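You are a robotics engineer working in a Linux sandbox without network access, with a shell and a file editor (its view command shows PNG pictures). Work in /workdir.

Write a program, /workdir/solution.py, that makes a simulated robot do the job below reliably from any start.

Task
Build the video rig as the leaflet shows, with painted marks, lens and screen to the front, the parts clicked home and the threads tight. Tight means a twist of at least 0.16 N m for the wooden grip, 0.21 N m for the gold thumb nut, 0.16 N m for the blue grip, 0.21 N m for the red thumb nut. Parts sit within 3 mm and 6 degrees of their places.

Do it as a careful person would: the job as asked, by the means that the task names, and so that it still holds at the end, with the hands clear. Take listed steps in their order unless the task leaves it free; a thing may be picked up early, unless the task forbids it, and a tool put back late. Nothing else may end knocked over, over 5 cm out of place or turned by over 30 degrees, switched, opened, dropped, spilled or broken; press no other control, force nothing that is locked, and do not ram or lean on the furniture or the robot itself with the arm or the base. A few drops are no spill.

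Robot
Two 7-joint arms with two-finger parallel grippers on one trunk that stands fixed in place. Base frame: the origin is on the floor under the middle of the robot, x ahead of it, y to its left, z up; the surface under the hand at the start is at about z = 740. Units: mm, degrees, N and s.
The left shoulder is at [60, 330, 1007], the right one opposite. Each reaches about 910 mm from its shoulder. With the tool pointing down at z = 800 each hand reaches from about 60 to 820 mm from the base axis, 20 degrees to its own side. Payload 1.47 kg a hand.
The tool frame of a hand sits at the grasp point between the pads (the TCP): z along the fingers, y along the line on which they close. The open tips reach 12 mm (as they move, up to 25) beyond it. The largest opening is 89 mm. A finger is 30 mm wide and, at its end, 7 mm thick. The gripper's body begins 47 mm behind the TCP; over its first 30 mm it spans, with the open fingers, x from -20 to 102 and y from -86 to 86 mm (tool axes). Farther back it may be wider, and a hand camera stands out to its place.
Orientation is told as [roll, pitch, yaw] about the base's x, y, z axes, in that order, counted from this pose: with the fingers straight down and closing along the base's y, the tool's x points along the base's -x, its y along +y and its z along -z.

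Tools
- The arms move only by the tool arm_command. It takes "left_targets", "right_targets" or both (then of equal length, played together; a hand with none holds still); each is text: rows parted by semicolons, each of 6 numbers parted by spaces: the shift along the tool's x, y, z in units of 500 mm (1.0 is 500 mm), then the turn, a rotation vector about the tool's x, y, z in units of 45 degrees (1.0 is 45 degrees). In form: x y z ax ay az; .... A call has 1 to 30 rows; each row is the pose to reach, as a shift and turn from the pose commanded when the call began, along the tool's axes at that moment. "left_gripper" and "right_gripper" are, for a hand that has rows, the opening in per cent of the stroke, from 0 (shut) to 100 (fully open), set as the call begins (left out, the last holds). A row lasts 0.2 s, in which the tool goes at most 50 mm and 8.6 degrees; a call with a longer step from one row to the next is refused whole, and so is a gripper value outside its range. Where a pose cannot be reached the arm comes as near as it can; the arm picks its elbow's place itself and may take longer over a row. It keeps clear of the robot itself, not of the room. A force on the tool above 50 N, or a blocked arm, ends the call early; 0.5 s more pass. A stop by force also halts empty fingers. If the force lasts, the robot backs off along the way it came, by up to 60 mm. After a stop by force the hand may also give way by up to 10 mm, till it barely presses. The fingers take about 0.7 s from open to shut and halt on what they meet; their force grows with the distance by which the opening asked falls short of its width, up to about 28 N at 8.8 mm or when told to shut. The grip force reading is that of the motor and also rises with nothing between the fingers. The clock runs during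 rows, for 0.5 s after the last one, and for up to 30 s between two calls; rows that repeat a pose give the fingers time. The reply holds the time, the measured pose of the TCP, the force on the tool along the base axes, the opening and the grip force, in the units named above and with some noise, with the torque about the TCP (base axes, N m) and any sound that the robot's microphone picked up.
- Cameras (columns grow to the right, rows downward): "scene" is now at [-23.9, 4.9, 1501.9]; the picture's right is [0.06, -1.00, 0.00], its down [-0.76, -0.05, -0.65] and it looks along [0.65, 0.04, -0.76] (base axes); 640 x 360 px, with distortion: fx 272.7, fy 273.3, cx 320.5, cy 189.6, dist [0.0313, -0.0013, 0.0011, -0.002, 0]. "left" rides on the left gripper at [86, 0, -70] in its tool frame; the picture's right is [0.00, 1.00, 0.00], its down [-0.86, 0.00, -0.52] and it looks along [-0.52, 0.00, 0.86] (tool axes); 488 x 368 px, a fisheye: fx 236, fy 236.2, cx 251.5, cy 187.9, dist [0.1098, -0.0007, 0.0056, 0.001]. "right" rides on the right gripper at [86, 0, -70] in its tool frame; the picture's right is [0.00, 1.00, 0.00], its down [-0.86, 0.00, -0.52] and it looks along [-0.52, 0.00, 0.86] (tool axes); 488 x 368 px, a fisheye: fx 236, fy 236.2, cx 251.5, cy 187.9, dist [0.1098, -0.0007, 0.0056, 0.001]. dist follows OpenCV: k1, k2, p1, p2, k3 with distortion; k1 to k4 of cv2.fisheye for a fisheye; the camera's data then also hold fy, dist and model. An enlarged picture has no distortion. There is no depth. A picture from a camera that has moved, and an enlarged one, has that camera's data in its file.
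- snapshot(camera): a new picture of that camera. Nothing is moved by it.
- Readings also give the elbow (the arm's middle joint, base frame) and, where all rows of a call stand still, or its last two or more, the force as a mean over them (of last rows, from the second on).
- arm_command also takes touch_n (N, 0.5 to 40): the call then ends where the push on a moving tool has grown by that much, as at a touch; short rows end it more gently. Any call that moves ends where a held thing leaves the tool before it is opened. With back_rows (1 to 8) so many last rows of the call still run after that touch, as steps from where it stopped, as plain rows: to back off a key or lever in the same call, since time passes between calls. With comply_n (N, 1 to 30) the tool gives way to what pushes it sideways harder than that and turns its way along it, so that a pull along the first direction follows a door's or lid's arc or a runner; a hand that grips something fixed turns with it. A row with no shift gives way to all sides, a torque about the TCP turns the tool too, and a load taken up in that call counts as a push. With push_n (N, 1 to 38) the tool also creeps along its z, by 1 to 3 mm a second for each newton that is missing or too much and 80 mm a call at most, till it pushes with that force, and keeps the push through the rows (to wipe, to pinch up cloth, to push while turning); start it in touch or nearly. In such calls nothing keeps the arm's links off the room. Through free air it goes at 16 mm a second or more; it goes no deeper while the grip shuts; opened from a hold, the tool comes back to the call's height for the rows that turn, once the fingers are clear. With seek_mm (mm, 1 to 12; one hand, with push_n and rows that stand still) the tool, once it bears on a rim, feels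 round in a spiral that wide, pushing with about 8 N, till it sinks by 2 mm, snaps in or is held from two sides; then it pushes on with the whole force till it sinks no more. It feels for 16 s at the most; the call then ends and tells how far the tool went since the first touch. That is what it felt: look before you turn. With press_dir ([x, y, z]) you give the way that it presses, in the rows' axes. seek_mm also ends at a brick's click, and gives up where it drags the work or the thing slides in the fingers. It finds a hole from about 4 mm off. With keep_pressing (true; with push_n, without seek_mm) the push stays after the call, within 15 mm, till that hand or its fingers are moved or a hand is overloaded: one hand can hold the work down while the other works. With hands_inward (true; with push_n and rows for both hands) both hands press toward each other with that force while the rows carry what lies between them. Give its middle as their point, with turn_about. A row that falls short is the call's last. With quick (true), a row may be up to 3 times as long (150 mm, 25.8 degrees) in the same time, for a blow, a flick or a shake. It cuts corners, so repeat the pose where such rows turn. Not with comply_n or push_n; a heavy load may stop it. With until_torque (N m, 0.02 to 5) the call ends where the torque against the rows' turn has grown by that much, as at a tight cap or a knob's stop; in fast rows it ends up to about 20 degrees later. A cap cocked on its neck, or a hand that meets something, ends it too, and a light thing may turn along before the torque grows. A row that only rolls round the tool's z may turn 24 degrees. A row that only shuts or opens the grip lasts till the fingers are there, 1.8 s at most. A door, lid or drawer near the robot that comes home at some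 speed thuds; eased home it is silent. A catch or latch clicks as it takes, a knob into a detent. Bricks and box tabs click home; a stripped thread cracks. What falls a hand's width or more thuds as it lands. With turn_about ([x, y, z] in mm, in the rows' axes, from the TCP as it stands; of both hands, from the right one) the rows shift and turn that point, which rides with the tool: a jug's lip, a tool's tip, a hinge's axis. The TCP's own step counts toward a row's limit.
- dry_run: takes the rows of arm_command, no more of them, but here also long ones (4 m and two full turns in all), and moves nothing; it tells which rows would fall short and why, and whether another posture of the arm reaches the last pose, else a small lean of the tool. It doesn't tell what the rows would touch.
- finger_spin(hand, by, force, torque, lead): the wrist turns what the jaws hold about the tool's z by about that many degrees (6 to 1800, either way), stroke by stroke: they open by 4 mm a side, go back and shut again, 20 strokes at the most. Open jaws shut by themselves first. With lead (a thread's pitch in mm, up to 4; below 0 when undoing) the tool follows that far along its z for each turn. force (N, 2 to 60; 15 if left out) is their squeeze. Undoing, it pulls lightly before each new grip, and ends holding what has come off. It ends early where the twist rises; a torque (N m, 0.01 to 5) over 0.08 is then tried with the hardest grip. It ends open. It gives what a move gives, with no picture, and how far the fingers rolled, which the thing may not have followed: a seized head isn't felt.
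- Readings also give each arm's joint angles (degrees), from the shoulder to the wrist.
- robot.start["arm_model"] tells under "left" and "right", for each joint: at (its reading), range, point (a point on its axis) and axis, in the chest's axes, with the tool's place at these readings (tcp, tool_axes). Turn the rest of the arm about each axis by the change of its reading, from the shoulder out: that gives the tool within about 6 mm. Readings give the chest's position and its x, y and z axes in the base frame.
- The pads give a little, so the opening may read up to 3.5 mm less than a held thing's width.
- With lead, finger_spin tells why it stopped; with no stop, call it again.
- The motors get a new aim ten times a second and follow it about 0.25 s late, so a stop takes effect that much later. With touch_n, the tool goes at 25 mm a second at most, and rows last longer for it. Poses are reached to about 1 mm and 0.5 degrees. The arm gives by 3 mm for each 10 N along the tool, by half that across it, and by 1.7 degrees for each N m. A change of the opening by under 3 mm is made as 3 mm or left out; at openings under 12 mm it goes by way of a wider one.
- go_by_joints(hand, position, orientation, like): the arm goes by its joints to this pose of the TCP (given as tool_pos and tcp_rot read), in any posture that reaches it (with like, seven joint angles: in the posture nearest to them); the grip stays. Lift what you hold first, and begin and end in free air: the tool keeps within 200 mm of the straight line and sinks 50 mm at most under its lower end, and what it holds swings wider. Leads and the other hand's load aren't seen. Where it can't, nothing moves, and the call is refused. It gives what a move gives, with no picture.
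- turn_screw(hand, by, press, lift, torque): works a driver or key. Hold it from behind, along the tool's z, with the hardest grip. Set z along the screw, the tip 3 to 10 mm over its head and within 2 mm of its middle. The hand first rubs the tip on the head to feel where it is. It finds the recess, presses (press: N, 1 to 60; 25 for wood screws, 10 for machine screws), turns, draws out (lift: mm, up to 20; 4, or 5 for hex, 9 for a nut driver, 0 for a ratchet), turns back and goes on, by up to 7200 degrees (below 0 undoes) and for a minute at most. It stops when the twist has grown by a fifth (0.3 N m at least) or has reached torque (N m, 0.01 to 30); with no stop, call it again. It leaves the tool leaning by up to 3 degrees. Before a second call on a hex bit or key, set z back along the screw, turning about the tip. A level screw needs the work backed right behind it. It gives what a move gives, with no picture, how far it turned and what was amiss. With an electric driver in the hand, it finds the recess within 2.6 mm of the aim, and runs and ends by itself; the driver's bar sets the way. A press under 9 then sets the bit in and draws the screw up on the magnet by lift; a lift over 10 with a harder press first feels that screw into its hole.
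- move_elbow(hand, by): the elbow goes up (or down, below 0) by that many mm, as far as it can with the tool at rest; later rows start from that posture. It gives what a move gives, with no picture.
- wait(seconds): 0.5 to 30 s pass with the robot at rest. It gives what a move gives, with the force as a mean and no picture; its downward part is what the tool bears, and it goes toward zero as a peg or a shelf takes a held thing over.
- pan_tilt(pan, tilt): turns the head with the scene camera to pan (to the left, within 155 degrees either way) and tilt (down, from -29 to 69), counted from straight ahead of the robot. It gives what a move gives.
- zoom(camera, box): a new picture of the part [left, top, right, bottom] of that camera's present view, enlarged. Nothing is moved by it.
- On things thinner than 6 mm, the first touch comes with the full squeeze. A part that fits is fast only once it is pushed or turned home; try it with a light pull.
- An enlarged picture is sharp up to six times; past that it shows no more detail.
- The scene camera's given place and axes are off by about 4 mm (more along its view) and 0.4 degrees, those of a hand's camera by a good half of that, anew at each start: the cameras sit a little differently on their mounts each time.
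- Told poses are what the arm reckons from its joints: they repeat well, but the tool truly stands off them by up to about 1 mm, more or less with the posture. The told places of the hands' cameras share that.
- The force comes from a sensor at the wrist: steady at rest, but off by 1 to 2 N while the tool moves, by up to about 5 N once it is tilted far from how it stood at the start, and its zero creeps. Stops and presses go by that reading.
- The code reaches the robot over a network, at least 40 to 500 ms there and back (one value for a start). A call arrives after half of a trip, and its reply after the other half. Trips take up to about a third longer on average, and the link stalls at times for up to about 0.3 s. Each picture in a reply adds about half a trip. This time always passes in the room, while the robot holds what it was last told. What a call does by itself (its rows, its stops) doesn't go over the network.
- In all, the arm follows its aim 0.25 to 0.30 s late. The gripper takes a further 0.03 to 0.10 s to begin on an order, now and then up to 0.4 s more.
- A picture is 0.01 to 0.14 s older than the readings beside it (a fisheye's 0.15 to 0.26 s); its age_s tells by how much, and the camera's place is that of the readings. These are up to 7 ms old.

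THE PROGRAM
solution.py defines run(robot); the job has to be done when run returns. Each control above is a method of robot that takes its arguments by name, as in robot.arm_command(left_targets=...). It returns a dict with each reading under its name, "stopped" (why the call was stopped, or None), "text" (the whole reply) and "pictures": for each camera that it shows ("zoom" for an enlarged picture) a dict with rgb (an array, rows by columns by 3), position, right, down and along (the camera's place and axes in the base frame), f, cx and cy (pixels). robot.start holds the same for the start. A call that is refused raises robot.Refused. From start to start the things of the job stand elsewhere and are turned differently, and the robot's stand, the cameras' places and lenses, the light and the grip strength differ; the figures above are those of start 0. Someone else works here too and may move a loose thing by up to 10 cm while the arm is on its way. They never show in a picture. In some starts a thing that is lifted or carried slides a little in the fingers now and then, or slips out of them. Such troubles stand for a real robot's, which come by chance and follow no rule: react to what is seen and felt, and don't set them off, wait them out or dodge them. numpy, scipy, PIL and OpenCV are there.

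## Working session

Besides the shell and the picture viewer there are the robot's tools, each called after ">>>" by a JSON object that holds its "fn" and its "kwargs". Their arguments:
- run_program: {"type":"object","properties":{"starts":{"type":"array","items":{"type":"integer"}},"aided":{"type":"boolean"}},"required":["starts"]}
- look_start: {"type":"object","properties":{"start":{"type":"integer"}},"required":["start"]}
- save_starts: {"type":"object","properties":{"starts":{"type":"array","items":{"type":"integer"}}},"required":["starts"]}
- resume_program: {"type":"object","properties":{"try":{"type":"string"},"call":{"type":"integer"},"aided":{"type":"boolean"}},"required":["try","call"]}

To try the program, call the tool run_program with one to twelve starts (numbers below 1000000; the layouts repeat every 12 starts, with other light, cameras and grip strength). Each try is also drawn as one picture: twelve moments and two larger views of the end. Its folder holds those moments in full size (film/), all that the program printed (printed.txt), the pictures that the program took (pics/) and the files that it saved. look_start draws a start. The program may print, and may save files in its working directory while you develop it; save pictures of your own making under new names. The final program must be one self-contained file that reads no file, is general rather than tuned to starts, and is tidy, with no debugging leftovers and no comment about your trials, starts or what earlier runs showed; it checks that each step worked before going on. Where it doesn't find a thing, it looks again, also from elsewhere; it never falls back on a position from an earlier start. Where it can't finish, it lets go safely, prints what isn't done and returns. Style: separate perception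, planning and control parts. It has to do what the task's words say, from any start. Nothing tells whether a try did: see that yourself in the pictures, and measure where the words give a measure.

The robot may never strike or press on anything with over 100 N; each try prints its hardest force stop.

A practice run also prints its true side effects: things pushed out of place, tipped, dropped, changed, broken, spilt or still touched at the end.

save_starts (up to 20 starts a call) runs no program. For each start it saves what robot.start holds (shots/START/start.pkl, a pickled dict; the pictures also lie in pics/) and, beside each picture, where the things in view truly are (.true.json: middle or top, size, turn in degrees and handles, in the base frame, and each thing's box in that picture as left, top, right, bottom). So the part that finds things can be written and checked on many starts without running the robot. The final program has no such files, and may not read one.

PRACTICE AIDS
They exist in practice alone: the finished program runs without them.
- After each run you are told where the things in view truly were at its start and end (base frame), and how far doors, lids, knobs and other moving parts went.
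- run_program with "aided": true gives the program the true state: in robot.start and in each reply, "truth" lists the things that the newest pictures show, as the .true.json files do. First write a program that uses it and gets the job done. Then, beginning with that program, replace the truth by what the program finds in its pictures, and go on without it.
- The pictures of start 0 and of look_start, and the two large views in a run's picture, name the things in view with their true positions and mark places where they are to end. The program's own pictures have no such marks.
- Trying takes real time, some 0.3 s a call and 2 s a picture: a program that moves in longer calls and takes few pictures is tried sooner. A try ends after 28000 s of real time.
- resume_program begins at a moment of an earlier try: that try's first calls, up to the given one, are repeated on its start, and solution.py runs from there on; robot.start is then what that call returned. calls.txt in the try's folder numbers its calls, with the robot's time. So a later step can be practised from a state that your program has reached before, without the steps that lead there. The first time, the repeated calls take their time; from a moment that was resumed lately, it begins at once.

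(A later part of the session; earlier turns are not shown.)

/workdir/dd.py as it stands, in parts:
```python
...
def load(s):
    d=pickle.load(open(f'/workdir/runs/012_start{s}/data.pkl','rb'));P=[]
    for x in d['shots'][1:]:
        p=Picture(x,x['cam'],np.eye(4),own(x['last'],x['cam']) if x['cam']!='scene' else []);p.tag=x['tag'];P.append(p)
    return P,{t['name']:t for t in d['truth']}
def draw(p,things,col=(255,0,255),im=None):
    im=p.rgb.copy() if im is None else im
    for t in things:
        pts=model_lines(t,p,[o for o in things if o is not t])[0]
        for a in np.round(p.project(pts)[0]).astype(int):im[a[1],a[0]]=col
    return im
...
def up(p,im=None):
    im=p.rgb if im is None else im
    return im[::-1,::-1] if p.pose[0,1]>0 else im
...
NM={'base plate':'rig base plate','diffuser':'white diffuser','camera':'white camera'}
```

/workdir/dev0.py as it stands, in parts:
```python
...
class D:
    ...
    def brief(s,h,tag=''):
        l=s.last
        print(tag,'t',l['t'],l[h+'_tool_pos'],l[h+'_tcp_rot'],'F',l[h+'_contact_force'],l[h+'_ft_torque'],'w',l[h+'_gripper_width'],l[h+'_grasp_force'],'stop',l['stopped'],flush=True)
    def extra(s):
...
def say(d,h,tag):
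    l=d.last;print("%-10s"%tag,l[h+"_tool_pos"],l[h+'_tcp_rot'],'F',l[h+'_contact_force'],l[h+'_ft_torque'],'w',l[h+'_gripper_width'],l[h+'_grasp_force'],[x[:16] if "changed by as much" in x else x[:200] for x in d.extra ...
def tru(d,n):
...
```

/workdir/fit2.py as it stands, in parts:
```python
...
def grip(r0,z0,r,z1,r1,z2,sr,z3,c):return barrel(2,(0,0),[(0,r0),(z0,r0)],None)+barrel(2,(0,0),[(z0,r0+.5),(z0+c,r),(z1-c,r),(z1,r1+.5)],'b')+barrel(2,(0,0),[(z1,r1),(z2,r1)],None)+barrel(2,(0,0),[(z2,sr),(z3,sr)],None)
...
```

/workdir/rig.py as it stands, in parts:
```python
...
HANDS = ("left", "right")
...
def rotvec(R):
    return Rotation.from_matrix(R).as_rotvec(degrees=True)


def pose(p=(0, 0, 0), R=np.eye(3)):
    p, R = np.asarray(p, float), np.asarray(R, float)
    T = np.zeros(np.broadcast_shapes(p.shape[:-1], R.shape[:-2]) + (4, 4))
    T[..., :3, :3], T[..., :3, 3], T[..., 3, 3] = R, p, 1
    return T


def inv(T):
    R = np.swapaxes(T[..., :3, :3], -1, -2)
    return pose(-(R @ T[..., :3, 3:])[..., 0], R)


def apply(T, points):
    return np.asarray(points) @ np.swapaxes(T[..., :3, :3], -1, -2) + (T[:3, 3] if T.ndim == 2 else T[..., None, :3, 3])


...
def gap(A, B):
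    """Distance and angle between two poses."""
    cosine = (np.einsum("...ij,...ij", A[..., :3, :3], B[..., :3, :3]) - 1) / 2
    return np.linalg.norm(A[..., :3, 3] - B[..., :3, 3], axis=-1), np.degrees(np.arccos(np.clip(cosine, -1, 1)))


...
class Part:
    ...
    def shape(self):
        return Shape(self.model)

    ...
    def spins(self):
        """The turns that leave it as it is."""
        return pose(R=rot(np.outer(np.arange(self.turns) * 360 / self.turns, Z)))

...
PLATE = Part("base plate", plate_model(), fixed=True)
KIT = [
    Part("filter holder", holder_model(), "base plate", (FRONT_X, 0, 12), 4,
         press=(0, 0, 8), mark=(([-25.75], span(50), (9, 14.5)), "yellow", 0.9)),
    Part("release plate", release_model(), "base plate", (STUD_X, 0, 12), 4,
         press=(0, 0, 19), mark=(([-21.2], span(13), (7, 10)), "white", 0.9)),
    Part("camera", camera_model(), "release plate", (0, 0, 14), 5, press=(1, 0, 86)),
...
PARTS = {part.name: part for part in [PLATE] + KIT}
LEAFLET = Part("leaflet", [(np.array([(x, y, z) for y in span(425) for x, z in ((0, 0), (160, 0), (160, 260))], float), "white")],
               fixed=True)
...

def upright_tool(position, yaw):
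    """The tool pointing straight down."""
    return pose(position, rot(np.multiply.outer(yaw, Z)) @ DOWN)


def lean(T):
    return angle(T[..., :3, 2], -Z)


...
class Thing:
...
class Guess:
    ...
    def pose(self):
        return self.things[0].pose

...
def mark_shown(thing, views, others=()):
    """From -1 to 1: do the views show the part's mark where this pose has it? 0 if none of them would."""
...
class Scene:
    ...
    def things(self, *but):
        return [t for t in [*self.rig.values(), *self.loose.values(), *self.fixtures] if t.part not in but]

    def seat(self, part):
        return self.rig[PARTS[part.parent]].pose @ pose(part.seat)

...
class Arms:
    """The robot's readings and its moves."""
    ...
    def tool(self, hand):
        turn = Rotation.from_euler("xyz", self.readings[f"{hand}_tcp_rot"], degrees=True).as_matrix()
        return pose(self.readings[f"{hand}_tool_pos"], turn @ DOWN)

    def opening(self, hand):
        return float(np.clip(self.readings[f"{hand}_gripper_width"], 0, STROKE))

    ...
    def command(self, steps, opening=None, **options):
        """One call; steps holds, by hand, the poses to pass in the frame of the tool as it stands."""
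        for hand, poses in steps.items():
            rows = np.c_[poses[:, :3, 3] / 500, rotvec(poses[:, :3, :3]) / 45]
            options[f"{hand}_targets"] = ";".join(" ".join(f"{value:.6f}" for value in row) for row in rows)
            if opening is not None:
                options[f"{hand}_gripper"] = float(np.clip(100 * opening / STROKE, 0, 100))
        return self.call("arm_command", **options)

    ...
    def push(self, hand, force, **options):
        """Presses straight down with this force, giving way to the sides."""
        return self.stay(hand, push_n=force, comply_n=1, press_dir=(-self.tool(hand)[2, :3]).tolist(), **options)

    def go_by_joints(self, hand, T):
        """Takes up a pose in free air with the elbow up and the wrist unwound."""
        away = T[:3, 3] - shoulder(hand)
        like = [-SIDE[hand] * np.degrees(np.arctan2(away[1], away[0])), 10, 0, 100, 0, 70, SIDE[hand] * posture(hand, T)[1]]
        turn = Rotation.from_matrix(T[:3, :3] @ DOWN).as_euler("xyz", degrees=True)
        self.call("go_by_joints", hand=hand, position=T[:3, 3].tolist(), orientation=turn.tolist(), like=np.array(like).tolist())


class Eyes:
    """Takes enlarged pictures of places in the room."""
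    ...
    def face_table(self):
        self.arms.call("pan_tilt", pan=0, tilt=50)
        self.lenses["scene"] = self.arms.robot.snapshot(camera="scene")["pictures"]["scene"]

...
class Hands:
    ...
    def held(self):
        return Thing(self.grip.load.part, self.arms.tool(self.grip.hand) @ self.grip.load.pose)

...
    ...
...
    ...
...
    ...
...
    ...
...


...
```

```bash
    def check_grip(self):
        """Raises Slipped if the fingers have closed on nothing; the part is then believed to lie below."""
        if self.grip and self.arms.opening(self.grip.hand) < max(self.grip.grasp.width - 6, 0.3 * self.grip.grasp.width):
            self.scene.loose[self.grip.load.part] = self.held()
            self.grip = None
            raise Slipped("it slipped out of the fingers")

    def park(self, hand):
        if gap(self.arms.tool(hand), parked(hand))[0] > 20:
            self.travel(hand, parked(hand), alone=True)

    def travel(self, hand, T, opening=None, alone=False):
        """Goes to a pose over the things that are in the way, once the other hand is out of it."""
        arms = self.arms
        if not alone:
            self.park(HANDS[1 - HANDS.index(hand)])
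        load = self.grip.load if self.grip and self.grip.hand == hand else None
        path = route(hand, arms.tool(hand), T, self.scene.obstacles(), max(arms.opening(hand), opening or 0), load)
        stopped = arms.follow(hand, np.array([*path, T]), opening)
        self.check_grip()
        if stopped or np.greater(gap(arms.tool(hand), T), (12, 5)).any():
            raise Trouble(f"the hand did not get there ({stopped})")

    def withdraw(self, hand, by=45.0):
        """Draws the hand back along its fingers."""
        self.arms.move(hand, raised(hand, backed(self.arms.tool(hand), by), 0), 15)

    def take(self, hand, thing, grasp):
        """From in front of a thing: reaches in, shuts the fingers and lifts it."""
        arms, tool = self.arms, thing.pose @ grasp.pose
        arms.move(hand, backed(tool, STANDOFF - 22))
        arms.move(hand, backed(tool, 1), 5, touch_n=4)
        if gap(arms.tool(hand), tool)[0] > 4.5:
            raise Trouble("the fingers met something on their way in")
        arms.settle(hand, tool, 0.6)
        arms.stay(hand, 1, grasp.width - 10)
        if not -4.5 < arms.opening(hand) - grasp.width < 2.5 or arms.opening(hand) < 0.3 * grasp.width:
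            arms.stay(hand, 1, arms.opening(hand) + 14)
            raise Trouble("the fingers did not find it as thick as it is")
        local = inv(arms.tool(hand)) @ thing.pose
        squared = turned(local, aligning(local[:3, :3] @ grasp.pose[:3, 1], Y), apply(local, grasp.centre))
        self.grip = Grip(hand, Thing(thing.part, shifted(squared, -apply(squared, grasp.centre)[1] * Y)), grasp)
        del self.scene.loose[thing.part]
        stopped = arms.move(hand, shifted(arms.tool(hand), LIFT * Z), 7, touch_n=14)
        self.check_grip()
        if stopped:
            raise Trouble("it is caught on something")

    def let_go(self, spread):
        """Opens the fingers and returns the thing as it was left."""
        thing, (hand, width) = self.held(), (self.grip.hand, self.grip.grasp.width)
        self.arms.stay(hand, 1, width + spread)
        self.grip = None
        return thing

    def set_down(self, T):
        """From above: lowers the held part onto the ground in this pose, lets go and withdraws."""
        arms, hand = self.arms, self.grip.hand
        tool = T @ inv(self.grip.load.pose)
        arms.move(hand, shifted(tool, 4 * Z), 6, touch_n=4) or arms.move(hand, shifted(tool, -5 * Z), 1.2, touch_n=2.5)
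        self.check_grip()
        thing = self.let_go(11.0)
        self.scene.loose[thing.part] = Thing(thing.part, self.scene.ground.settled(thing.part, thing.pose))
        self.withdraw(hand, STANDOFF)

    def engage(self, seat, rise):
        """From just above its seat: lowers the held part in, feeling round if it lands on the rim."""
        arms, hand, part = self.arms, self.grip.hand, self.grip.load.part
        tool = seat @ inv(self.grip.load.pose)
        deepest = max(rise, part.travel)

        def height():
            return self.held().pose[2, 3] - seat[2, 3]

        for offset in SEARCH:
            aim = shifted(tool, seat[:3, :2] @ offset)
            above = shifted(aim, (part.entry + 2.5) * Z)
            arms.move(hand, above, 8)
            arms.settle(hand, above, 0.25)
            arms.move(hand, shifted(aim, max(part.entry - 8, deepest) * Z), 1.5, touch_n=3)
            if height() > part.entry - 5 and height() > deepest + 1:
                arms.push(hand, 4)
            self.check_grip()
            if height() < max(part.entry - 4, deepest + 2.8):
                break
            arms.move(hand, shifted(arms.tool(hand), 4 * Z))
        else:
            raise Trouble("it does not go in")
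        for _ in range(3):
            if height() > deepest + 3:
                arms.move(hand, shifted(arms.tool(hand), (deepest + 1 - height()) * Z), 3, touch_n=6, comply_n=1)
        self.check_grip()
        return height()

    def press_home(self, hand, tool):
        """From just above: presses with shut fingertips, harder each time, till the part clicks."""
        arms, clicks = self.arms, self.arms.clicks
        arms.settle(hand, shifted(tool, 9 * Z), 0.6)
        for force in (10, 18, 27, 36):
            if arms.clicks == clicks:
                arms.push(hand, force)
        arms.move(hand, raised(hand, shifted(arms.tool(hand), 35 * Z), 0), 12)
        return arms.clicks > clicks

    def screw_on(self, torque):
        """Starts the held part on its thread under a light push, then spins it till it is tight."""
        arms, hand = self.arms, self.grip.hand
        for _ in range(2):
            arms.command({hand: pose(R=rot(np.outer(np.arange(1, 7) * 17.5, Z)))}, push_n=6, comply_n=1)
        arms.push(hand, 1)
        for _ in range(4):
            stopped = arms.call("finger_spin", hand=hand, by=900, force=20, torque=torque, lead=THREAD_PITCH)
            if stopped or "stopped" in arms.readings["text"]:
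                break
        thing, self.grip = self.held(), None
        return thing, "torque asked for" in arms.readings["text"]


THREAD_PITCH = 1.27
SEARCH = [np.zeros(2)] + [radius * np.array([np.cos(a), np.sin(a)])
                          for radius, count in ((1.0, 4), (1.9, 6)) for a in np.arange(count) * 2 * np.pi / count]
E
cat > src/h_job.py <<'E'


# ======================================================================================================
# The job
# ======================================================================================================

TABLE_LEVEL = 740.5
BUILD_X = 592.0             # the base plate is drawn this near, so that both arms reach the top of the rig


class Survey:
    """Looks the table over with all three cameras."""

    def __init__(self, arms, eyes):
        self.arms, self.eyes = arms, eyes

    def overview(self, region):
        """Views of a region from the head and from above; the hands begin and end parked."""
        pictures = self.eyes.tiles("scene", region, (TABLE_LEVEL, TABLE_LEVEL + 110), 3, 2)
        for hand in HANDS:
            middle = np.mean(region[1]) + SIDE[hand] * np.ptp(region[1]) / 4
            for x, tilt in ((520, 10), (640, 30)):
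                R = rot(-tilt * Y) @ rot(180 * Z) @ DOWN
                self.arms.go_by_joints(hand, pose((x, middle, 1180) - R @ HAND_CAMERA[:3, 3], R))
                pictures += [self.eyes.picture(hand, np.array([left, 30]), np.array([left + 186, 216])) for left in (70, 247)]
            self.arms.go_by_joints(hand, parked(hand))
        return pictures

    def plate_views(self, plate, ground):
        """Close pictures of the base plate from many sides, by both hands."""
        target, pictures = apply(plate.pose, 12 * Z), []
        for hand in HANDS:
            tools = viewpoints(hand, target, 300, Obstacles(ground, [plate.skin]))
            for tool in sorted(varied(tools[(tools[:, 2, 3] > 935) & (tools[:, 0, 3] < 700)], 4), key=lambda T: posture(hand, T)[1]):
                above = shifted(tool, (-30, 0, 70))
                self.arms.go_by_joints(hand, above)
                self.arms.follow(hand, np.array([*line(above, tool), tool]))
                pictures.append(self.eyes.close_up(hand, target, 135))
                self.arms.move(hand, above)
            self.arms.go_by_joints(hand, parked(hand))
        return pictures

    def first_look(self):
        """Finds the ground, the base plate and the parts, and on the way how the cameras sit."""
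        for hand in HANDS:
            self.arms.go_by_joints(hand, parked(hand))
        self.eyes.face_table()
        pictures = self.overview(((330, 900), (-560, 600)))
        ground = find_ground([Evidence(picture) for picture in pictures], TABLE_LEVEL)
        views = [Evidence(picture, ground) for picture in pictures]
        sighting = find_upright(PLATE, views, ground, [], ((450, 800), (-300, 300)))
        if sighting is None:
            raise Trouble("the base plate is not in view")
        close = [self.eyes.close_up("scene", sighting.thing.middle, 110)] + self.plate_views(sighting.thing, ground)
        pairs = [(picture, plate_in(picture, ground, sighting.thing)) for picture in close]
        pairs = [pair for pair in pairs if pair[1] is not None]
        if len(pairs) < 5:
            raise Trouble("the base plate is not seen well enough")
        where, self.eyes.mounts = calibrate(pairs, TABLE_LEVEL)
        for picture in pictures:
            picture.pose = picture.told @ self.eyes.mounts[picture.camera]
        plate = Thing(PLATE, where)
        ground = find_ground([Evidence(picture) for picture in pictures], where[2, 3] - MAT_THICKNESS)
        scene = Scene(ground, {PLATE: plate}, {}, [], np.zeros((0, 3)), pose((min(BUILD_X, where[0, 3]), *where[1:3, 3])))
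        views = [Evidence(picture, ground, [plate]) for picture in pictures]
        leaflet = find_upright(LEAFLET, views, ground, [plate], ((700, 1000), (-300, 300)))
        if leaflet:
            scene.fixtures.append(leaflet.thing)
            for view in views:
                view.claim(leaflet.thing)
        sides = ground.mat(110)[:, 1]
        found = find_all(KIT, views, ground, scene.things(), ((320, 920), (sides.min(), sides.max())))
        scene.loose = {thing.part: thing for thing in found}
        scene.clutter = find_clutter(views, ground, scene.things(), ((260, 1000), (-800, 800)))
        return scene


class Builder:
    """Puts the parts in, one after the other, checking each step."""

    def __init__(self, arms, eyes, scene):
        self.arms, self.eyes, self.scene = arms, eyes, scene
        self.hands = Hands(arms, scene)
        self.home = scene.rig[PLATE].pose
        self.oriented = set()       # the parts whose marks have been made out
        self.shunned = []           # grasps that failed, as hand and tool pose

    # ---- Looking

    def pictures(self, hand, place, radius):
        return [self.eyes.close_up(camera, place, radius) for camera in (hand, "scene")]

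    def views(self, pictures, part):
        return [Evidence(picture, self.scene.ground, self.scene.things(part)) for picture in pictures]

    def note(self, thing, views):
        """Takes down where a loose part lies and which way it faces."""
        thing, sure = facing(thing, views, self.scene.things(thing.part))
        self.scene.loose[thing.part] = thing
        if sure:
            self.oriented.add(thing.part)
        return thing

    def look_again(self, hand, part):
        """Looks at a loose part from where the hand is; it may have been moved."""
        scene, thing = self.scene, self.scene.loose[part]
        views = self.views(self.pictures(hand, thing.middle, part.shape.radius + 28), part)
        seen = recheck(thing, views, scene.ground, scene.things(part))
        return self.note(seen, views) if seen else self.search(part)

    def look_round(self, place, radius, count):
        """Pictures of a place from the head and from several sides."""
        hand = min(HANDS, key=lambda h: np.linalg.norm(place - shoulder(h)) - 60 * (gap(self.arms.tool(h), parked(h))[0] > 20))
        pictures = []
        for tool in varied(viewpoints(hand, place, 130 + 1.3 * radius, self.scene.obstacles()), count):
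            with suppress(Trouble):
                self.hands.travel(hand, tool, STROKE)
                pictures.append(self.eyes.close_up(hand, place, radius))
        self.hands.park(hand)
        return pictures + [self.eyes.close_up("scene", place, radius)]

    def search(self, part):
        """Finds a part that is not where it was: first round that place, then on the whole table."""
        scene = self.scene
        self.oriented.discard(part)
        lost = scene.loose.pop(part, None)
        for wide in (False, True) if lost else (True,):
            if wide:
                region = (240, 1020), (-780, 780)
                for hand in HANDS:
                    self.hands.park(hand)
                pictures = Survey(self.arms, self.eyes).overview(region)
            else:
                place = np.r_[lost.middle[:2], scene.ground.level + 20]
                region, pictures = around(place, 150), self.look_round(place, 130 + part.shape.radius / 2, 2)
            views = self.views(pictures, part)
            for thing in find_all([part], views, scene.ground, scene.things(), region):
                views = self.views(self.look_round(thing.middle, part.shape.radius + 28, 2), part)
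                seen = recheck(thing, views, scene.ground, scene.things())
                if seen:
                    return self.note(seen, views)
        raise Trouble("it is nowhere to be seen")

    def make_out_mark(self, part):
        """Looks at a part from the sides where its mark may be, till it is sure which way it faces."""
        scene = self.scene
        for twin in part.twins:
            thing = scene.loose[part]
            if part in self.oriented:
                break
            place, normal = apply(thing.pose @ twin, part.mark_place), (thing.pose @ twin)[:3, :3] @ part.mark_normal
            options = []
            for hand in HANDS if normal[2] > -0.3 else ():
                for tool in viewpoints(hand, place, 190, scene.obstacles(), (35, 50, 70)):
                    eye = (tool @ HAND_CAMERA)[:3, 3]
                    options.append((angle(eye - place, normal) + np.linalg.norm(place - shoulder(hand)) / 15, hand, tool, eye))
            for _, hand, tool, eye in sorted(options, key=lambda option: option[0]):
                if angle(eye - place, normal) < 62 and unhidden((place + 2 * normal)[None], eye, scene.things(part))[0]:
                    self.hands.travel(hand, tool, STROKE)
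                    self.look_again(hand, part)
                    break

    def look_in_hand(self, place, radius):
        """Sees how the held part lies in the hand; returns the guess of it and the views."""
        grip, scene = self.hands.grip, self.scene
        tool = self.arms.tool(grip.hand)
        views = [Evidence(picture) for picture in self.pictures(grip.hand, place, radius)]
        guess = fit_in_hand(self.hands.held(), tool, views, scene.things())
        if guess.support > 0.4:
            grip.load.pose = inv(tool) @ guess.pose
        return guess, views

    def find_rig(self, pictures, others=()):
        """Brings the rig's place up to date; if it has been moved, looks for it."""
        scene = self.scene
        if not fit_rig(scene, pictures, [*scene.loose.values(), *others]):
            plate = scene.rig[PLATE]
            pictures = self.eyes.tiles("scene", around(plate.middle, 260), (plate.middle[2], plate.middle[2] + 200), 2, 1)
            views = [Evidence(picture, scene.ground, scene.fixtures) for picture in pictures]
            sighting = find_upright(whole_rig(scene), views, scene.ground, [], around(plate.middle, 120))
            if sighting:
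                scene.move_rig(sighting.thing.pose @ inv(plate.pose))
            raise Trouble("the rig is not where it was")

    # ---- Moving loose parts

    def plan(self, part, stop_on):
        for spread in (11.0, 6.0):
            transfer = Regrasps(self.scene.loose[part], self.scene, self.shunned, spread).first_transfer(stop_on)
            if transfer:
                return transfer
        raise Trouble("no grasp is free")

    def pick_up(self, part, stop_on=None):
        """Takes a part as its next transfer demands, after a fresh look; returns that transfer."""
        scene, hands = self.scene, self.hands
        if part not in scene.loose:
            self.search(part)
        for _ in range(5):
            transfer = self.plan(part, stop_on)
            hand, grasp = transfer.hand, transfer.grasp
            try:
                hands.travel(hand, backed(transfer.source @ grasp.pose, STANDOFF), grasp.width + transfer.spread)
                stand = self.arms.tool(hand)
                sources = self.look_again(hand, part).pose @ part.spins
                source = sources[gap(sources, transfer.source)[1].argmin()]
                tool = source @ grasp.pose
                if (np.less(gap(tool, transfer.source @ grasp.pose), (9, 10)).all() and gap(stand, self.arms.tool(hand))[0] < 1
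                        and np.isfinite(table_cost(scene.obstacles(part), hand, tool, grasp.width, transfer.spread - 2))):
                    hands.take(hand, Thing(part, source), grasp)
                    return transfer
            except Slipped:
                raise
            except Trouble:
                self.shunned.append((hand, transfer.source @ grasp.pose))
                raise
        raise Trouble("it does not lie as it seemed to")

    def put_down(self, target=None):
        """Puts the held part down in this pose, or else wherever that is easiest."""
        hands, scene, grip = self.hands, self.scene, self.hands.grip
        for _ in range(3):
            if target is None or not fits_there(grip, target, scene):
                target = easiest_rest(grip, hands.held(), scene)
            above = shifted(target, 14 * Z)
            hands.travel(grip.hand, above @ inv(grip.load.pose))
            self.look_in_hand(hands.held().middle, grip.load.part.shape.radius + 15)
            if np.less(gap(hands.held().pose, above), (9, 8)).all() and fits_there(grip, target, scene):
                break
        hands.set_down(target)

    def persist(self, step, tries):
        """Repeats a step till it tells that it is done, clearing up after each trouble."""
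        trouble = Trouble("it took too many moves")
        for _ in range(tries):
            try:
                if step():
                    return
            except Trouble as latest:
                trouble = latest
                self.recover()
        raise trouble

    def recover(self):
        """Puts down what is held, and gets the hands into free air."""
        for hand in HANDS:
            if gap(self.arms.tool(hand), parked(hand))[0] > 20:
                grip = self.hands.grip
                if grip is None:
                    self.hands.withdraw(hand)
                    continue
                with suppress(Slipped):
                    self.arms.move(hand, raised(hand, shifted(self.arms.tool(hand), 20 * Z), 0), 7, touch_n=14)
                    self.put_down()

    def clear_away(self, bar_too, *but):
        """Moves the parts that lie where the rig will need the room."""
        def move(part):
            self.put_down(self.pick_up(part, [down for down, topple in part.faces if topple > 10]).target)
            return True

        for thing in list(self.scene.loose.values()):
            if thing.part not in but and in_the_way(thing.skin, self.scene, bar_too).any():
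                self.persist(partial(move, thing.part), 4)

    # ---- Moving the base plate

    def draw_plate_near(self):
        """Takes the base plate by its front frame and slides it to the site."""
        arms, hands, scene = self.arms, self.hands, self.scene
        plate, width = scene.rig[PLATE], 60.4
        if np.less(gap(plate.pose, scene.site), (10, 3)).all():
            return True
        hand = "left" if plate.pose[1, 3] > 0 else "right"
        grasp = upright_tool((FRONT_X, 0, 12 + fingertip(width + 10)), 90 * SIDE[hand])
        hands.travel(hand, backed(plate.pose @ grasp, STANDOFF), width + 10)
        self.find_rig(self.pictures(hand, plate.middle, 130))
        arms.move(hand, backed(plate.pose @ grasp, 7), 20)
        arms.move(hand, backed(plate.pose @ grasp, -4), 1.2, touch_n=3)
        arms.move(hand, backed(arms.tool(hand), fingertip(width) - fingertip(width + 10) + 1.6))
        arms.stay(hand, 1, width - 10)
        if abs(arms.opening(hand) - width) < 4:
            held = inv(arms.tool(hand)) @ plate.pose
            arms.move(hand, scene.site @ inv(held), 6, touch_n=25)
            scene.move_rig(levelled(arms.tool(hand) @ held) @ inv(plate.pose))
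        arms.stay(hand, 1, width + 10)
        hands.withdraw(hand, STANDOFF)
        self.find_rig(self.pictures(hand, plate.middle, 130))
        return np.less(gap(plate.pose, scene.site), (10, 3)).all()

    # ---- Building

    def aim(self, target):
        """Brings the held part over its seat and lines it up by eye; returns the seat."""
        hands, scene, grip = self.hands, self.scene, self.hands.grip
        part = grip.load.part
        parent, hover = PARTS[part.parent], pose((part.entry + HOVER) * Z)
        hands.travel(grip.hand, shifted(target @ hover @ inv(grip.load.pose), 10 * Z))
        for _ in range(4):
            mouth = apply(scene.seat(part), (part.entry + 0.35 * part.shape.high[2]) * Z)
            guess, views = self.look_in_hand(mouth, part.shape.radius + 32)
            pictures = [view.picture for view in views]
            if guess.support < 0.4 or facing(guess.things[0], views, scene.things())[0].pose @ X4 @ guess.pose[:, 0] < 0:
                raise Trouble("it is not in the hand as it should be")
            self.find_rig(pictures, guess.things)
            seats = fit_pair(guess, scene.rig[parent], pictures, scene.things(parent)) @ part.spins
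            seat = seats[gap(seats, guess.pose)[1].argmin()]
            grip.load.pose = inv(self.arms.tool(grip.hand)) @ guess.pose
            off, turn = gap(guess.pose, seat @ hover)
            if off < 2.5 and turn < 2:
                return seat
            tool = seat @ hover @ inv(grip.load.pose)
            if turn > 25 or not reaches(grip.hand, tool, 2, 160) or scene.obstacles().room(grip.hand, tool, grip.grasp.width) < 1:
                break
            self.arms.follow(grip.hand, np.array([*line(self.arms.tool(grip.hand), tool, 10), tool]))
            hands.check_grip()
        raise Trouble("it cannot be lined up in this grasp")

    def put_in(self, target):
        hands, scene, grip = self.hands, self.scene, self.hands.grip
        part, hand = grip.load.part, grip.hand
        seat = self.aim(target)
        rise = shortfall(scene.obstacles(), hand, seat @ inv(grip.load.pose), grip.grasp.width, part)
        if rise is None:
            raise Trouble("the fingers have no room at the seat")
        clicks = self.arms.clicks
        hands.engage(seat, rise)
        if part.joint == "thread":
            thing, done = hands.screw_on(1.5 * part.tight)
        else:
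            if rise == 0:
                self.arms.push(hand, 6)
                self.arms.push(hand, 1)
            thing, done = hands.let_go(release_spread(grip.grasp.width)), part.joint == "lay" or self.arms.clicks > clicks
        scene.loose[part] = thing
        hands.withdraw(hand)
        if part.joint == "click" and not done:
            hand, tool = plan_press(Thing(part, seat), scene.obstacles(part), [hand, HANDS[1 - HANDS.index(hand)]])
            self.arms.stay(grip.hand, 1, 0)
            hands.travel(hand, shifted(tool, (max(thing.pose[2, 3] - seat[2, 3], 0) + 9) * Z), 0)
            done = hands.press_home(hand, tool)
        if not done:
            raise Trouble("it did not go home")
        del scene.loose[part]
        scene.rig[part] = Thing(part, scene.seat(part))
        return True

    def advance(self, part):
        """Takes a part one transfer further; tells whether it is built in."""
        if part not in self.scene.loose:
            self.search(part)
        self.make_out_mark(part)
        transfer = self.pick_up(part)
        return self.put_in(transfer.target) if transfer.final else self.put_down(transfer.target)

    def build_in(self, part):
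        if part.joint == "lay":
            self.clear_away(True, part)
        self.shunned.clear()
        self.persist(partial(self.advance, part), 8)


def run(robot):
    arms = Arms(robot)
    eyes = Eyes(arms)
    builder = Builder(arms, eyes, Survey(arms, eyes).first_look())
    builder.clear_away(False)
    builder.persist(builder.draw_plate_near, 4)
    for part in KIT:
        builder.build_in(part)
E
python3 - <<'E'
import re
p='/workdir/src/h_job.py';s=open(p).read()
s=s.replace("facing(guess.things[0], views, scene.things())[0].pose @ X4 @ guess.pose[:, 0] < 0","gap(facing(guess.things[0], views, scene.things())[0].pose, guess.pose)[1] > 90")
open(p,'w').write(s)
p='/workdir/src/a_common.py';s=open(p).read()
s=s.replace("import os\n","import os\nimport re\nfrom contextlib import suppress\n").replace("cached_property, lru_cache","cached_property, lru_cache, partial")
open(p,'w').write(s)
p='/workdir/src/b_parts.py';s=open(p).read()
s=re.sub(r"press=\[(\([^)]*\))\]",r"press=\1",s)
s=s.replace("press: tuple = ()           # points on its top where it can be pressed home","press: tuple = ()           # the point on its top where it is pressed home")
s=s.replace('''    @cached_property
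    def faces(self):''','''    @cached_property
    def twins(self):
        """The half turns after which only its mark tells the difference; no turn comes first."""
        halves = [turned(np.eye(4), 180 * axis, self.shape.middle) for axis in (Z, X, Y)] if self.mark else []
        return [np.eye(4)] + [T for T in halves if np.mean(self.shape.distance(apply(T, self.shape.skin)) > 1) < 0.06]

    @cached_property
    def mark_place(self):
        return np.array([np.mean(limits) for limits in self.mark[0]])

    @cached_property
    def mark_normal(self):
        return -X if len(self.mark[0][0]) == 1 else Z

    @cached_property
    def faces(self):''')
open(p,'w').write(s)
p='/workdir/src/e_finding.py';s=open(p).read()
s=s.replace("    normal = thing.pose[:3, 0] * -1 if len(limits[0]) == 1 else thing.pose[:3, 2]\n","    normal = thing.pose[:3, :3] @ thing.part.mark_normal\n")
s=s.replace("        best.thing.quality = best.quality\n","")
open(p,'w').write(s)
p='/workdir/src/f_planning.py';s=open(p).read()
s=s.replace('''def plan_press(''','''def rest_cost(grip, T, obstacles):
    """What it costs to put a held part down in this pose."""
    tool = T @ inv(grip.load.pose)
    if not (reaches(grip.hand, tool, 8, 157) and reaches(grip.hand, shifted(tool, 15 * Z), 2, 157)):
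        return np.inf
    return (lean(tool) / 45) ** 2 + table_cost(obstacles, grip.hand, tool, grip.grasp.width, 11.0)


def fits_there(grip, T, scene):
    return np.isfinite(rest_cost(grip, T, scene.obstacles()))


def easiest_rest(grip, held, scene):
    """Where to put down a held part that cannot go where it was meant to; at worst, it is set down as it hangs."""
    part, obstacles = held.part, scene.obstacles()
    steady = [down for down, topple in part.faces if topple > 10]
    for faces in steady, [-held.pose[2, :3]]:
        places = rests(part, scene, faces, (held.middle, shoulder(grip.hand) * [7, 0.6, 0]))
        poses = [T @ spin for T in places for spin in part.spins[::max(1, part.turns // 8)]]
        poses.sort(key=lambda T: gap(T, held.pose)[0] / 4 + gap(T, held.pose)[1] + 2 * lean(T @ inv(grip.load.pose)))
        for T in poses:
            if np.isfinite(rest_cost(grip, T, obstacles)):
                return T
    raise Trouble("there is no place to put it down")


def plan_press(''')
open(p,'w').write(s)
E
python3 build.py; python3 -c "
from rig import *
print([(p.name[:6],len(p.twins)) for p in KIT if p.mark])"
```

```text
2422 lines
[('filter', 2), ('releas', 2), ('orange', 4), ('memory', 4), ('top ba', 2), ('mic mo', 2), ('monito', 2), ('teal b', 4)]
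```

```bash
cd /workdir; cat > devrun.py <<'E'
"""dev wrapper: logging, checkpoints, overlays. solution.py = `from devrun import run`"""
import sys,os,pickle,time,traceback,types,io
sys.path.insert(0,'/workdir')
import rig
from rig import *
import dd
CFG={};exec(open('/workdir/dev.cfg').read(),CFG)
LOG=open('log.txt','w',buffering=1)
def f1(v):return '('+' '.join('%.1f'%x for x in np.ravel(v))+')'
class St:n=0;t=0;truth={};builder=None;depth=0;short=[]
def log(*a):print(St.n,*a,file=LOG)
class Proxy:
    def __init__(s,r):s.r=r;s.start=r.start;s.Refused=r.Refused
    def __getattr__(s,name):
        def f(**k):
            try:r=getattr(s.r,name)(**k)
            except s.r.Refused as e:St.n+=1;log('  REFUSED',name,e);raise
            St.n+=1
            for t in r.get('truth',[]) or []:St.truth[t['name']]=t
            if name in('zoom','snapshot'):return r
            St.t=r.get('t',St.t)
            hs=[h for h in HANDS if h+'_targets' in k or k.get('hand')==h]
            o={a:(round(b,1) if isinstance(b,float) else b) for a,b in k.items() if not a.endswith('targets') and a not in('hand','position','orientation','like','press_dir')}
            keys=('t:','left_','right_','chest','head ')
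            ex=[x[:110] for x in r['text'].split('\n') if x and not x.startswith(keys) and 'joints allow' not in x]
            for h in hs:log('  ',h[0],name[:4] if name!='arm_command' else 'r%d'%(k[h+'_targets'].count(';')+1),' '.join('%s=%s'%(a.replace(h+'_',''),b) for a,b in o.items()),f1(r[h+'_tool_pos']),f1(r[h+'_tcp_rot']),'F',f1(r[h+'_contact_force']),'w',r[h+'_gripper_width'],*ex)
            return r
        return f
class Pk(pickle.Pickler):
    def persistent_id(s,o):
        if isinstance(o,Part) and (o.name in PARTS or o is LEAFLET):return o.name
        if isinstance(o,Proxy):return '@robot'
def dump(o,fn):
    with open(fn,'wb') as f:Pk(f).dump(o)
def undump(fn,robot=None):
    class U(pickle.Unpickler):
        def persistent_load(s,n):return robot if n=='@robot' else PARTS.get(n,LEAFLET)
    return U(open(fn,'rb')).load()
def err(t):
    tr=St.truth.get(dd.NM.get(t.part.name,t.part.name))
    if not tr:return ''
    v=apply(t.pose,t.part.shape.vertices);return 'err'+f1((v.min(0)+v.max(0))/2-tr['centre'])
def desc(t):return '%s %s up%s yaw %.0f %s'%(t.part.name[:6],f1(t.middle),'('+' '.join('%.2f'%x for x in t.pose[2,:3])+')',np.degrees(np.arctan2(-t.pose[0,1],t.pose[1,1])),err(t))
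def overlay(tag,pics,things):
    ims=[]
    for p in pics[:4]:
        im=dd.draw(p,things,im=(255*(p.rgb/255.)**.65).astype(np.uint8));im=dd.up(p,im) if p.camera!='scene' else im
        c=np.zeros((488,im.shape[1],3),np.uint8);c[:min(488,im.shape[0])]=im[:488];ims.append(c)
    os.makedirs('ov',exist_ok=True);cv2.imwrite('ov/%04d_%s.jpg'%(St.n,tag),np.hstack(ims)[...,::-1])
def wrap(owner,name,after=None,before=None):
    f=getattr(owner,name)
    def g(*a,**k):
        if before:before(*a,**k)
        t=time.process_time()
        try:r=f(*a,**k)
        except Trouble as e:
            if not getattr(e,'told',0):e.told=1;log('TROUBLE in',name,':',e);St.short.append('%d %s:%s'%(St.n,name,str(e)[:60]))
            raise
        if after:after(r,*a,**k)
        return r
    setattr(owner,name,g)
def keep(tag,*o):
    if CFG.get('keep'):
        os.makedirs('k',exist_ok=True)
        def strip(p):
            q=copy.copy(p);q.__dict__.pop('smooth',None);return q
        dump([[strip(p) for p in x] if isinstance(x,list) and x and isinstance(x[0],Picture) else x for x in o],'k/%04d_%s.pkl'%(St.n,tag))
def a_recheck(r,thing,views,ground,others):
    pics=[v.picture for v in views]
    log(' recheck',desc(r) if r else 'NONE','moved'+f1(gap(r.pose@r.part.spins@pose(r.part.shape.middle),thing.pose@pose(r.part.shape.middle))[0].min()) if r else '');overlay('look',pics,[r or thing]);keep('look',thing,pics,ground,others)
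wrap(rig,'recheck',a_recheck)
def a_facing(r,thing,views,others):
    if thing.part.mark:log(' facing',f1([mark_shown(Thing(thing.part,thing.pose@T),views,others) for T in thing.part.twins]),'sure' if r[1] else 'unsure')
wrap(rig,'facing',a_facing)
def a_inhand(g,thing,tool,views,others):
    a,b=inv(tool)@thing.pose,inv(tool)@g.pose;m=thing.part.shape.middle
    log(' inhand sup %.2f seen %.0f'%(g.support,g.seen),'d',f1(apply(b,m)-apply(a,m)),f1(rotvec(b[:3,:3]@a[:3,:3].T)),'doubt',f1(g.doubt),err(g.things[0]));overlay('hand',[v.picture for v in views],g.things);keep('hand',thing,tool,[v.picture for v in views],others)
wrap(rig,'fit_in_hand',a_inhand)
def a_rig(r,scene,pics,others):log(' rig',r,f1(scene.rig[PLATE].pose[:3,3]),'%.1f'%rotvec(scene.rig[PLATE].pose[:3,:3])[2],err(scene.rig[PLATE]))
wrap(rig,'fit_rig',a_rig)
def a_pair(r,held,parent,pics,others):
    nom=parent.pose@pose(held.things[0].part.seat);seats=r@held.things[0].part.spins;S=seats[gap(seats,held.pose)[1].argmin()];d=inv(S)@held.pose
    log(' pair seat-nominal',f1((inv(nom)@r)[:3,3]),f1(rotvec((inv(nom)@r)[:3,:3])),'held-seat',f1(held.pose[:3,3]-S[:3,3]),f1(rotvec(held.pose[:3,:3]@S[:3,:3].T)))
    overlay('pair',pics,held.things+[Thing(parent.part,r@inv(pose(held.things[0].part.seat)))])
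wrap(rig,'fit_pair',a_pair)
def a_plan(tr,s,part,stop):
    a,b=tr.source@tr.grasp.pose,tr.target@tr.grasp.pose
    log('PLAN',part.name,tr.hand,'xyz'[np.abs(tr.grasp.pose[:3,1]).argmax()],tr.grasp.width,'lean %.0f/%.0f'%(lean(a),lean(b)),'final' if tr.final else 'to '+f1(tr.target[:3,3]),'cost %.1f'%tr.cost,'centre',f1(tr.grasp.centre))
wrap(Builder,'plan',a_plan)
wrap(Hands,'engage',lambda r,s,seat,rise:log(' engaged height %.1f rise %s'%(r,rise)),lambda s,seat,rise:log(' engage seat',f1(seat[:3,3]),'tool',f1((seat@inv(s.grip.load.pose))[:3,3])))
wrap(Hands,'press_home',lambda r,*a:log(' pressed',r),lambda s,h,tool:log(' press at',f1(tool[:3,3])))
for o,ns in((Hands,'travel take set_down screw_on'),(Builder,'search find_rig aim put_in put_down pick_up recover persist')):
    for n in ns.split():wrap(o,n)
class Stop(BaseException):pass
def check(tag):
    dump((St.builder,St.n),'ck_%s.pkl'%tag);log('CHECKPOINT',tag,'t %.0f cpu %.0f'%(St.t,time.process_time()))
    if tag==CFG.get('until'):raise Stop()
def run(robot):
    px=Proxy(robot);t0=time.time()
    try:
        if CFG.get('resume') and robot.start.get('t',1)!=0:
            b,St.n=undump(CFG['resume'],px);St.builder=b
            for k,v in Builder(b.arms,b.eyes,b.scene).__dict__.items():b.__dict__.setdefault(k,v)
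        else:
            arms=Arms(px);eyes=Eyes(arms);St.builder=b=Builder(arms,eyes,Survey(arms,eyes).first_look())
            for t in b.scene.things():log('  found',desc(t))
            check('s')
        if 'script' in CFG:CFG['script'](b,globals())
        else:
            if len(b.scene.rig)==1:b.clear_away(False);b.persist(b.draw_plate_near,4)
            for i,part in enumerate(KIT):
                if part not in b.scene.rig:check('%02d'%i);log('=====',part.name);b.build_in(part)
            check('20')
            if hasattr(b,'finish'):b.finish()
    except Stop:pass
    except Exception:log(traceback.format_exc());print(traceback.format_exc()[-500:])
    print('built',len(St.builder.scene.rig)-1 if St.builder else None,'calls',St.n,'real %.0f'%(time.time()-t0),'; '.join(St.short)[-600:])
E
echo "import sys; sys.path.insert(0,'/workdir')
from devrun import run" > solution.py; echo "until='03';keep=1" > dev.cfg
python3 -c "import devrun"; rm -f log.txt
```

```text
(no output)
```

>>> {"fn": "run_program", "kwargs": {"starts": [15], "aided": true}}

```text
start 15: the program ran to its end; ended at 900 s after 573 calls; force stops 0; side effects: none; picture: runs/013_start15/film.png
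truly, at the start (base frame, mm): rig base plate middle [695.0, 80.0, 760.0], turned -90.0 degrees; yellow filter middle [780.0, 430.0, 794.0], turned -90.0 degrees; purple filter middle [780.0, 320.0, 794.0], turned -90.0 degrees; lens hood middle [602.0, 467.0, 788.0], turned 114.0 degrees; top bar middle [464.0, 128.0, 756.0], turned 98.0 degrees; white diffuser middle [780.0, -295.0, 779.0], turned -90.0 degrees; release plate middle [600.0, 250.0, 758.0], turned -90.0 degrees; white camera middle [670.0, 305.0, 791.0], turned -90.0 degrees; orange battery middle [567.0, 378.0, 755.0], turned 6.0 degrees; memory card middle [540.0, 330.0, 764.0], turned -90.0 degrees; bubble level middle [395.0, 341.0, 751.0], turned -158.0 degrees; filter holder middle [690.0, 445.0, 787.0], turned -90.0 degrees; wooden grip middle [780.0, -90.0, 821.0], turned -90.0 degrees; gold thumb nut middle [635.0, -85.0, 755.0], turned -90.0 degrees; blue grip middle [705.0, -90.0, 821.0], turned -90.0 degrees; red thumb nut middle [521.0, -133.0, 755.0], turned 23.0 degrees
truly, at the end (base frame, mm): rig base plate middle [594.0, 81.0, 760.0], turned -90.0 degrees; yellow filter middle [780.0, 430.0, 794.0], turned -90.0 degrees; purple filter middle [780.0, 320.0, 794.0], turned -90.0 degrees; lens hood middle [603.0, 467.0, 788.0], turned 114.0 degrees; top bar middle [410.0, 0.0, 751.0], turned 90.0 degrees; white diffuser middle [781.0, -295.0, 779.0], turned -90.0 degrees; release plate middle [600.0, 250.0, 758.0], turned -90.0 degrees; white camera middle [670.0, 305.0, 791.0], turned -90.0 degrees; orange battery middle [567.0, 378.0, 755.0], turned 6.0 degrees; memory card middle [540.0, 330.0, 764.0], turned -90.0 degrees; bubble level middle [395.0, 341.0, 751.0], turned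 -158.0 degrees; filter holder middle [440.0, 255.0, 779.0], turned -90.0 degrees; wooden grip middle [781.0, -90.0, 821.0], turned -90.0 degrees; gold thumb nut middle [636.0, -85.0, 755.0], turned -90.0 degrees; blue grip middle [706.0, -90.0, 821.0], turned -90.0 degrees; red thumb nut middle [522.0, -133.0, 755.0], turned 23.0 degrees
/workdir/rig.py", line 2373, in put_in
    seat = self.aim(target)
  File "/workdir/devrun.py", line 55, in g
    try:r=f(*a,**k)
          ~^^^^^^^^
  File "/workdir/rig.py", line 2356, in aim
    self.find_rig(pictures, guess.things)
    ~~~~~~~~~~~~~^^^^^^^^^^^^^^^^^^^^^^^^
  File "/workdir/devrun.py", line 55, in g
    try:r=f(*a,**k)
          ~^^^^^^^^
  File "/workdir/rig.py", line 2234, in find_rig
    raise Trouble("the rig is not where it was")
rig.Trouble: the rig is not where it was

built 0 calls 573 real 778 185 engage:it does not go in; 286 engage:it does not go in; 302 take:it slipped out of the fingers; 399 engage:it does not go in; 498 engage:it does not go in; 521 find_rig:the rig is not where it was; 542 find_rig:the rig is not where it was; 565 find_rig:the rig is not where it was
```

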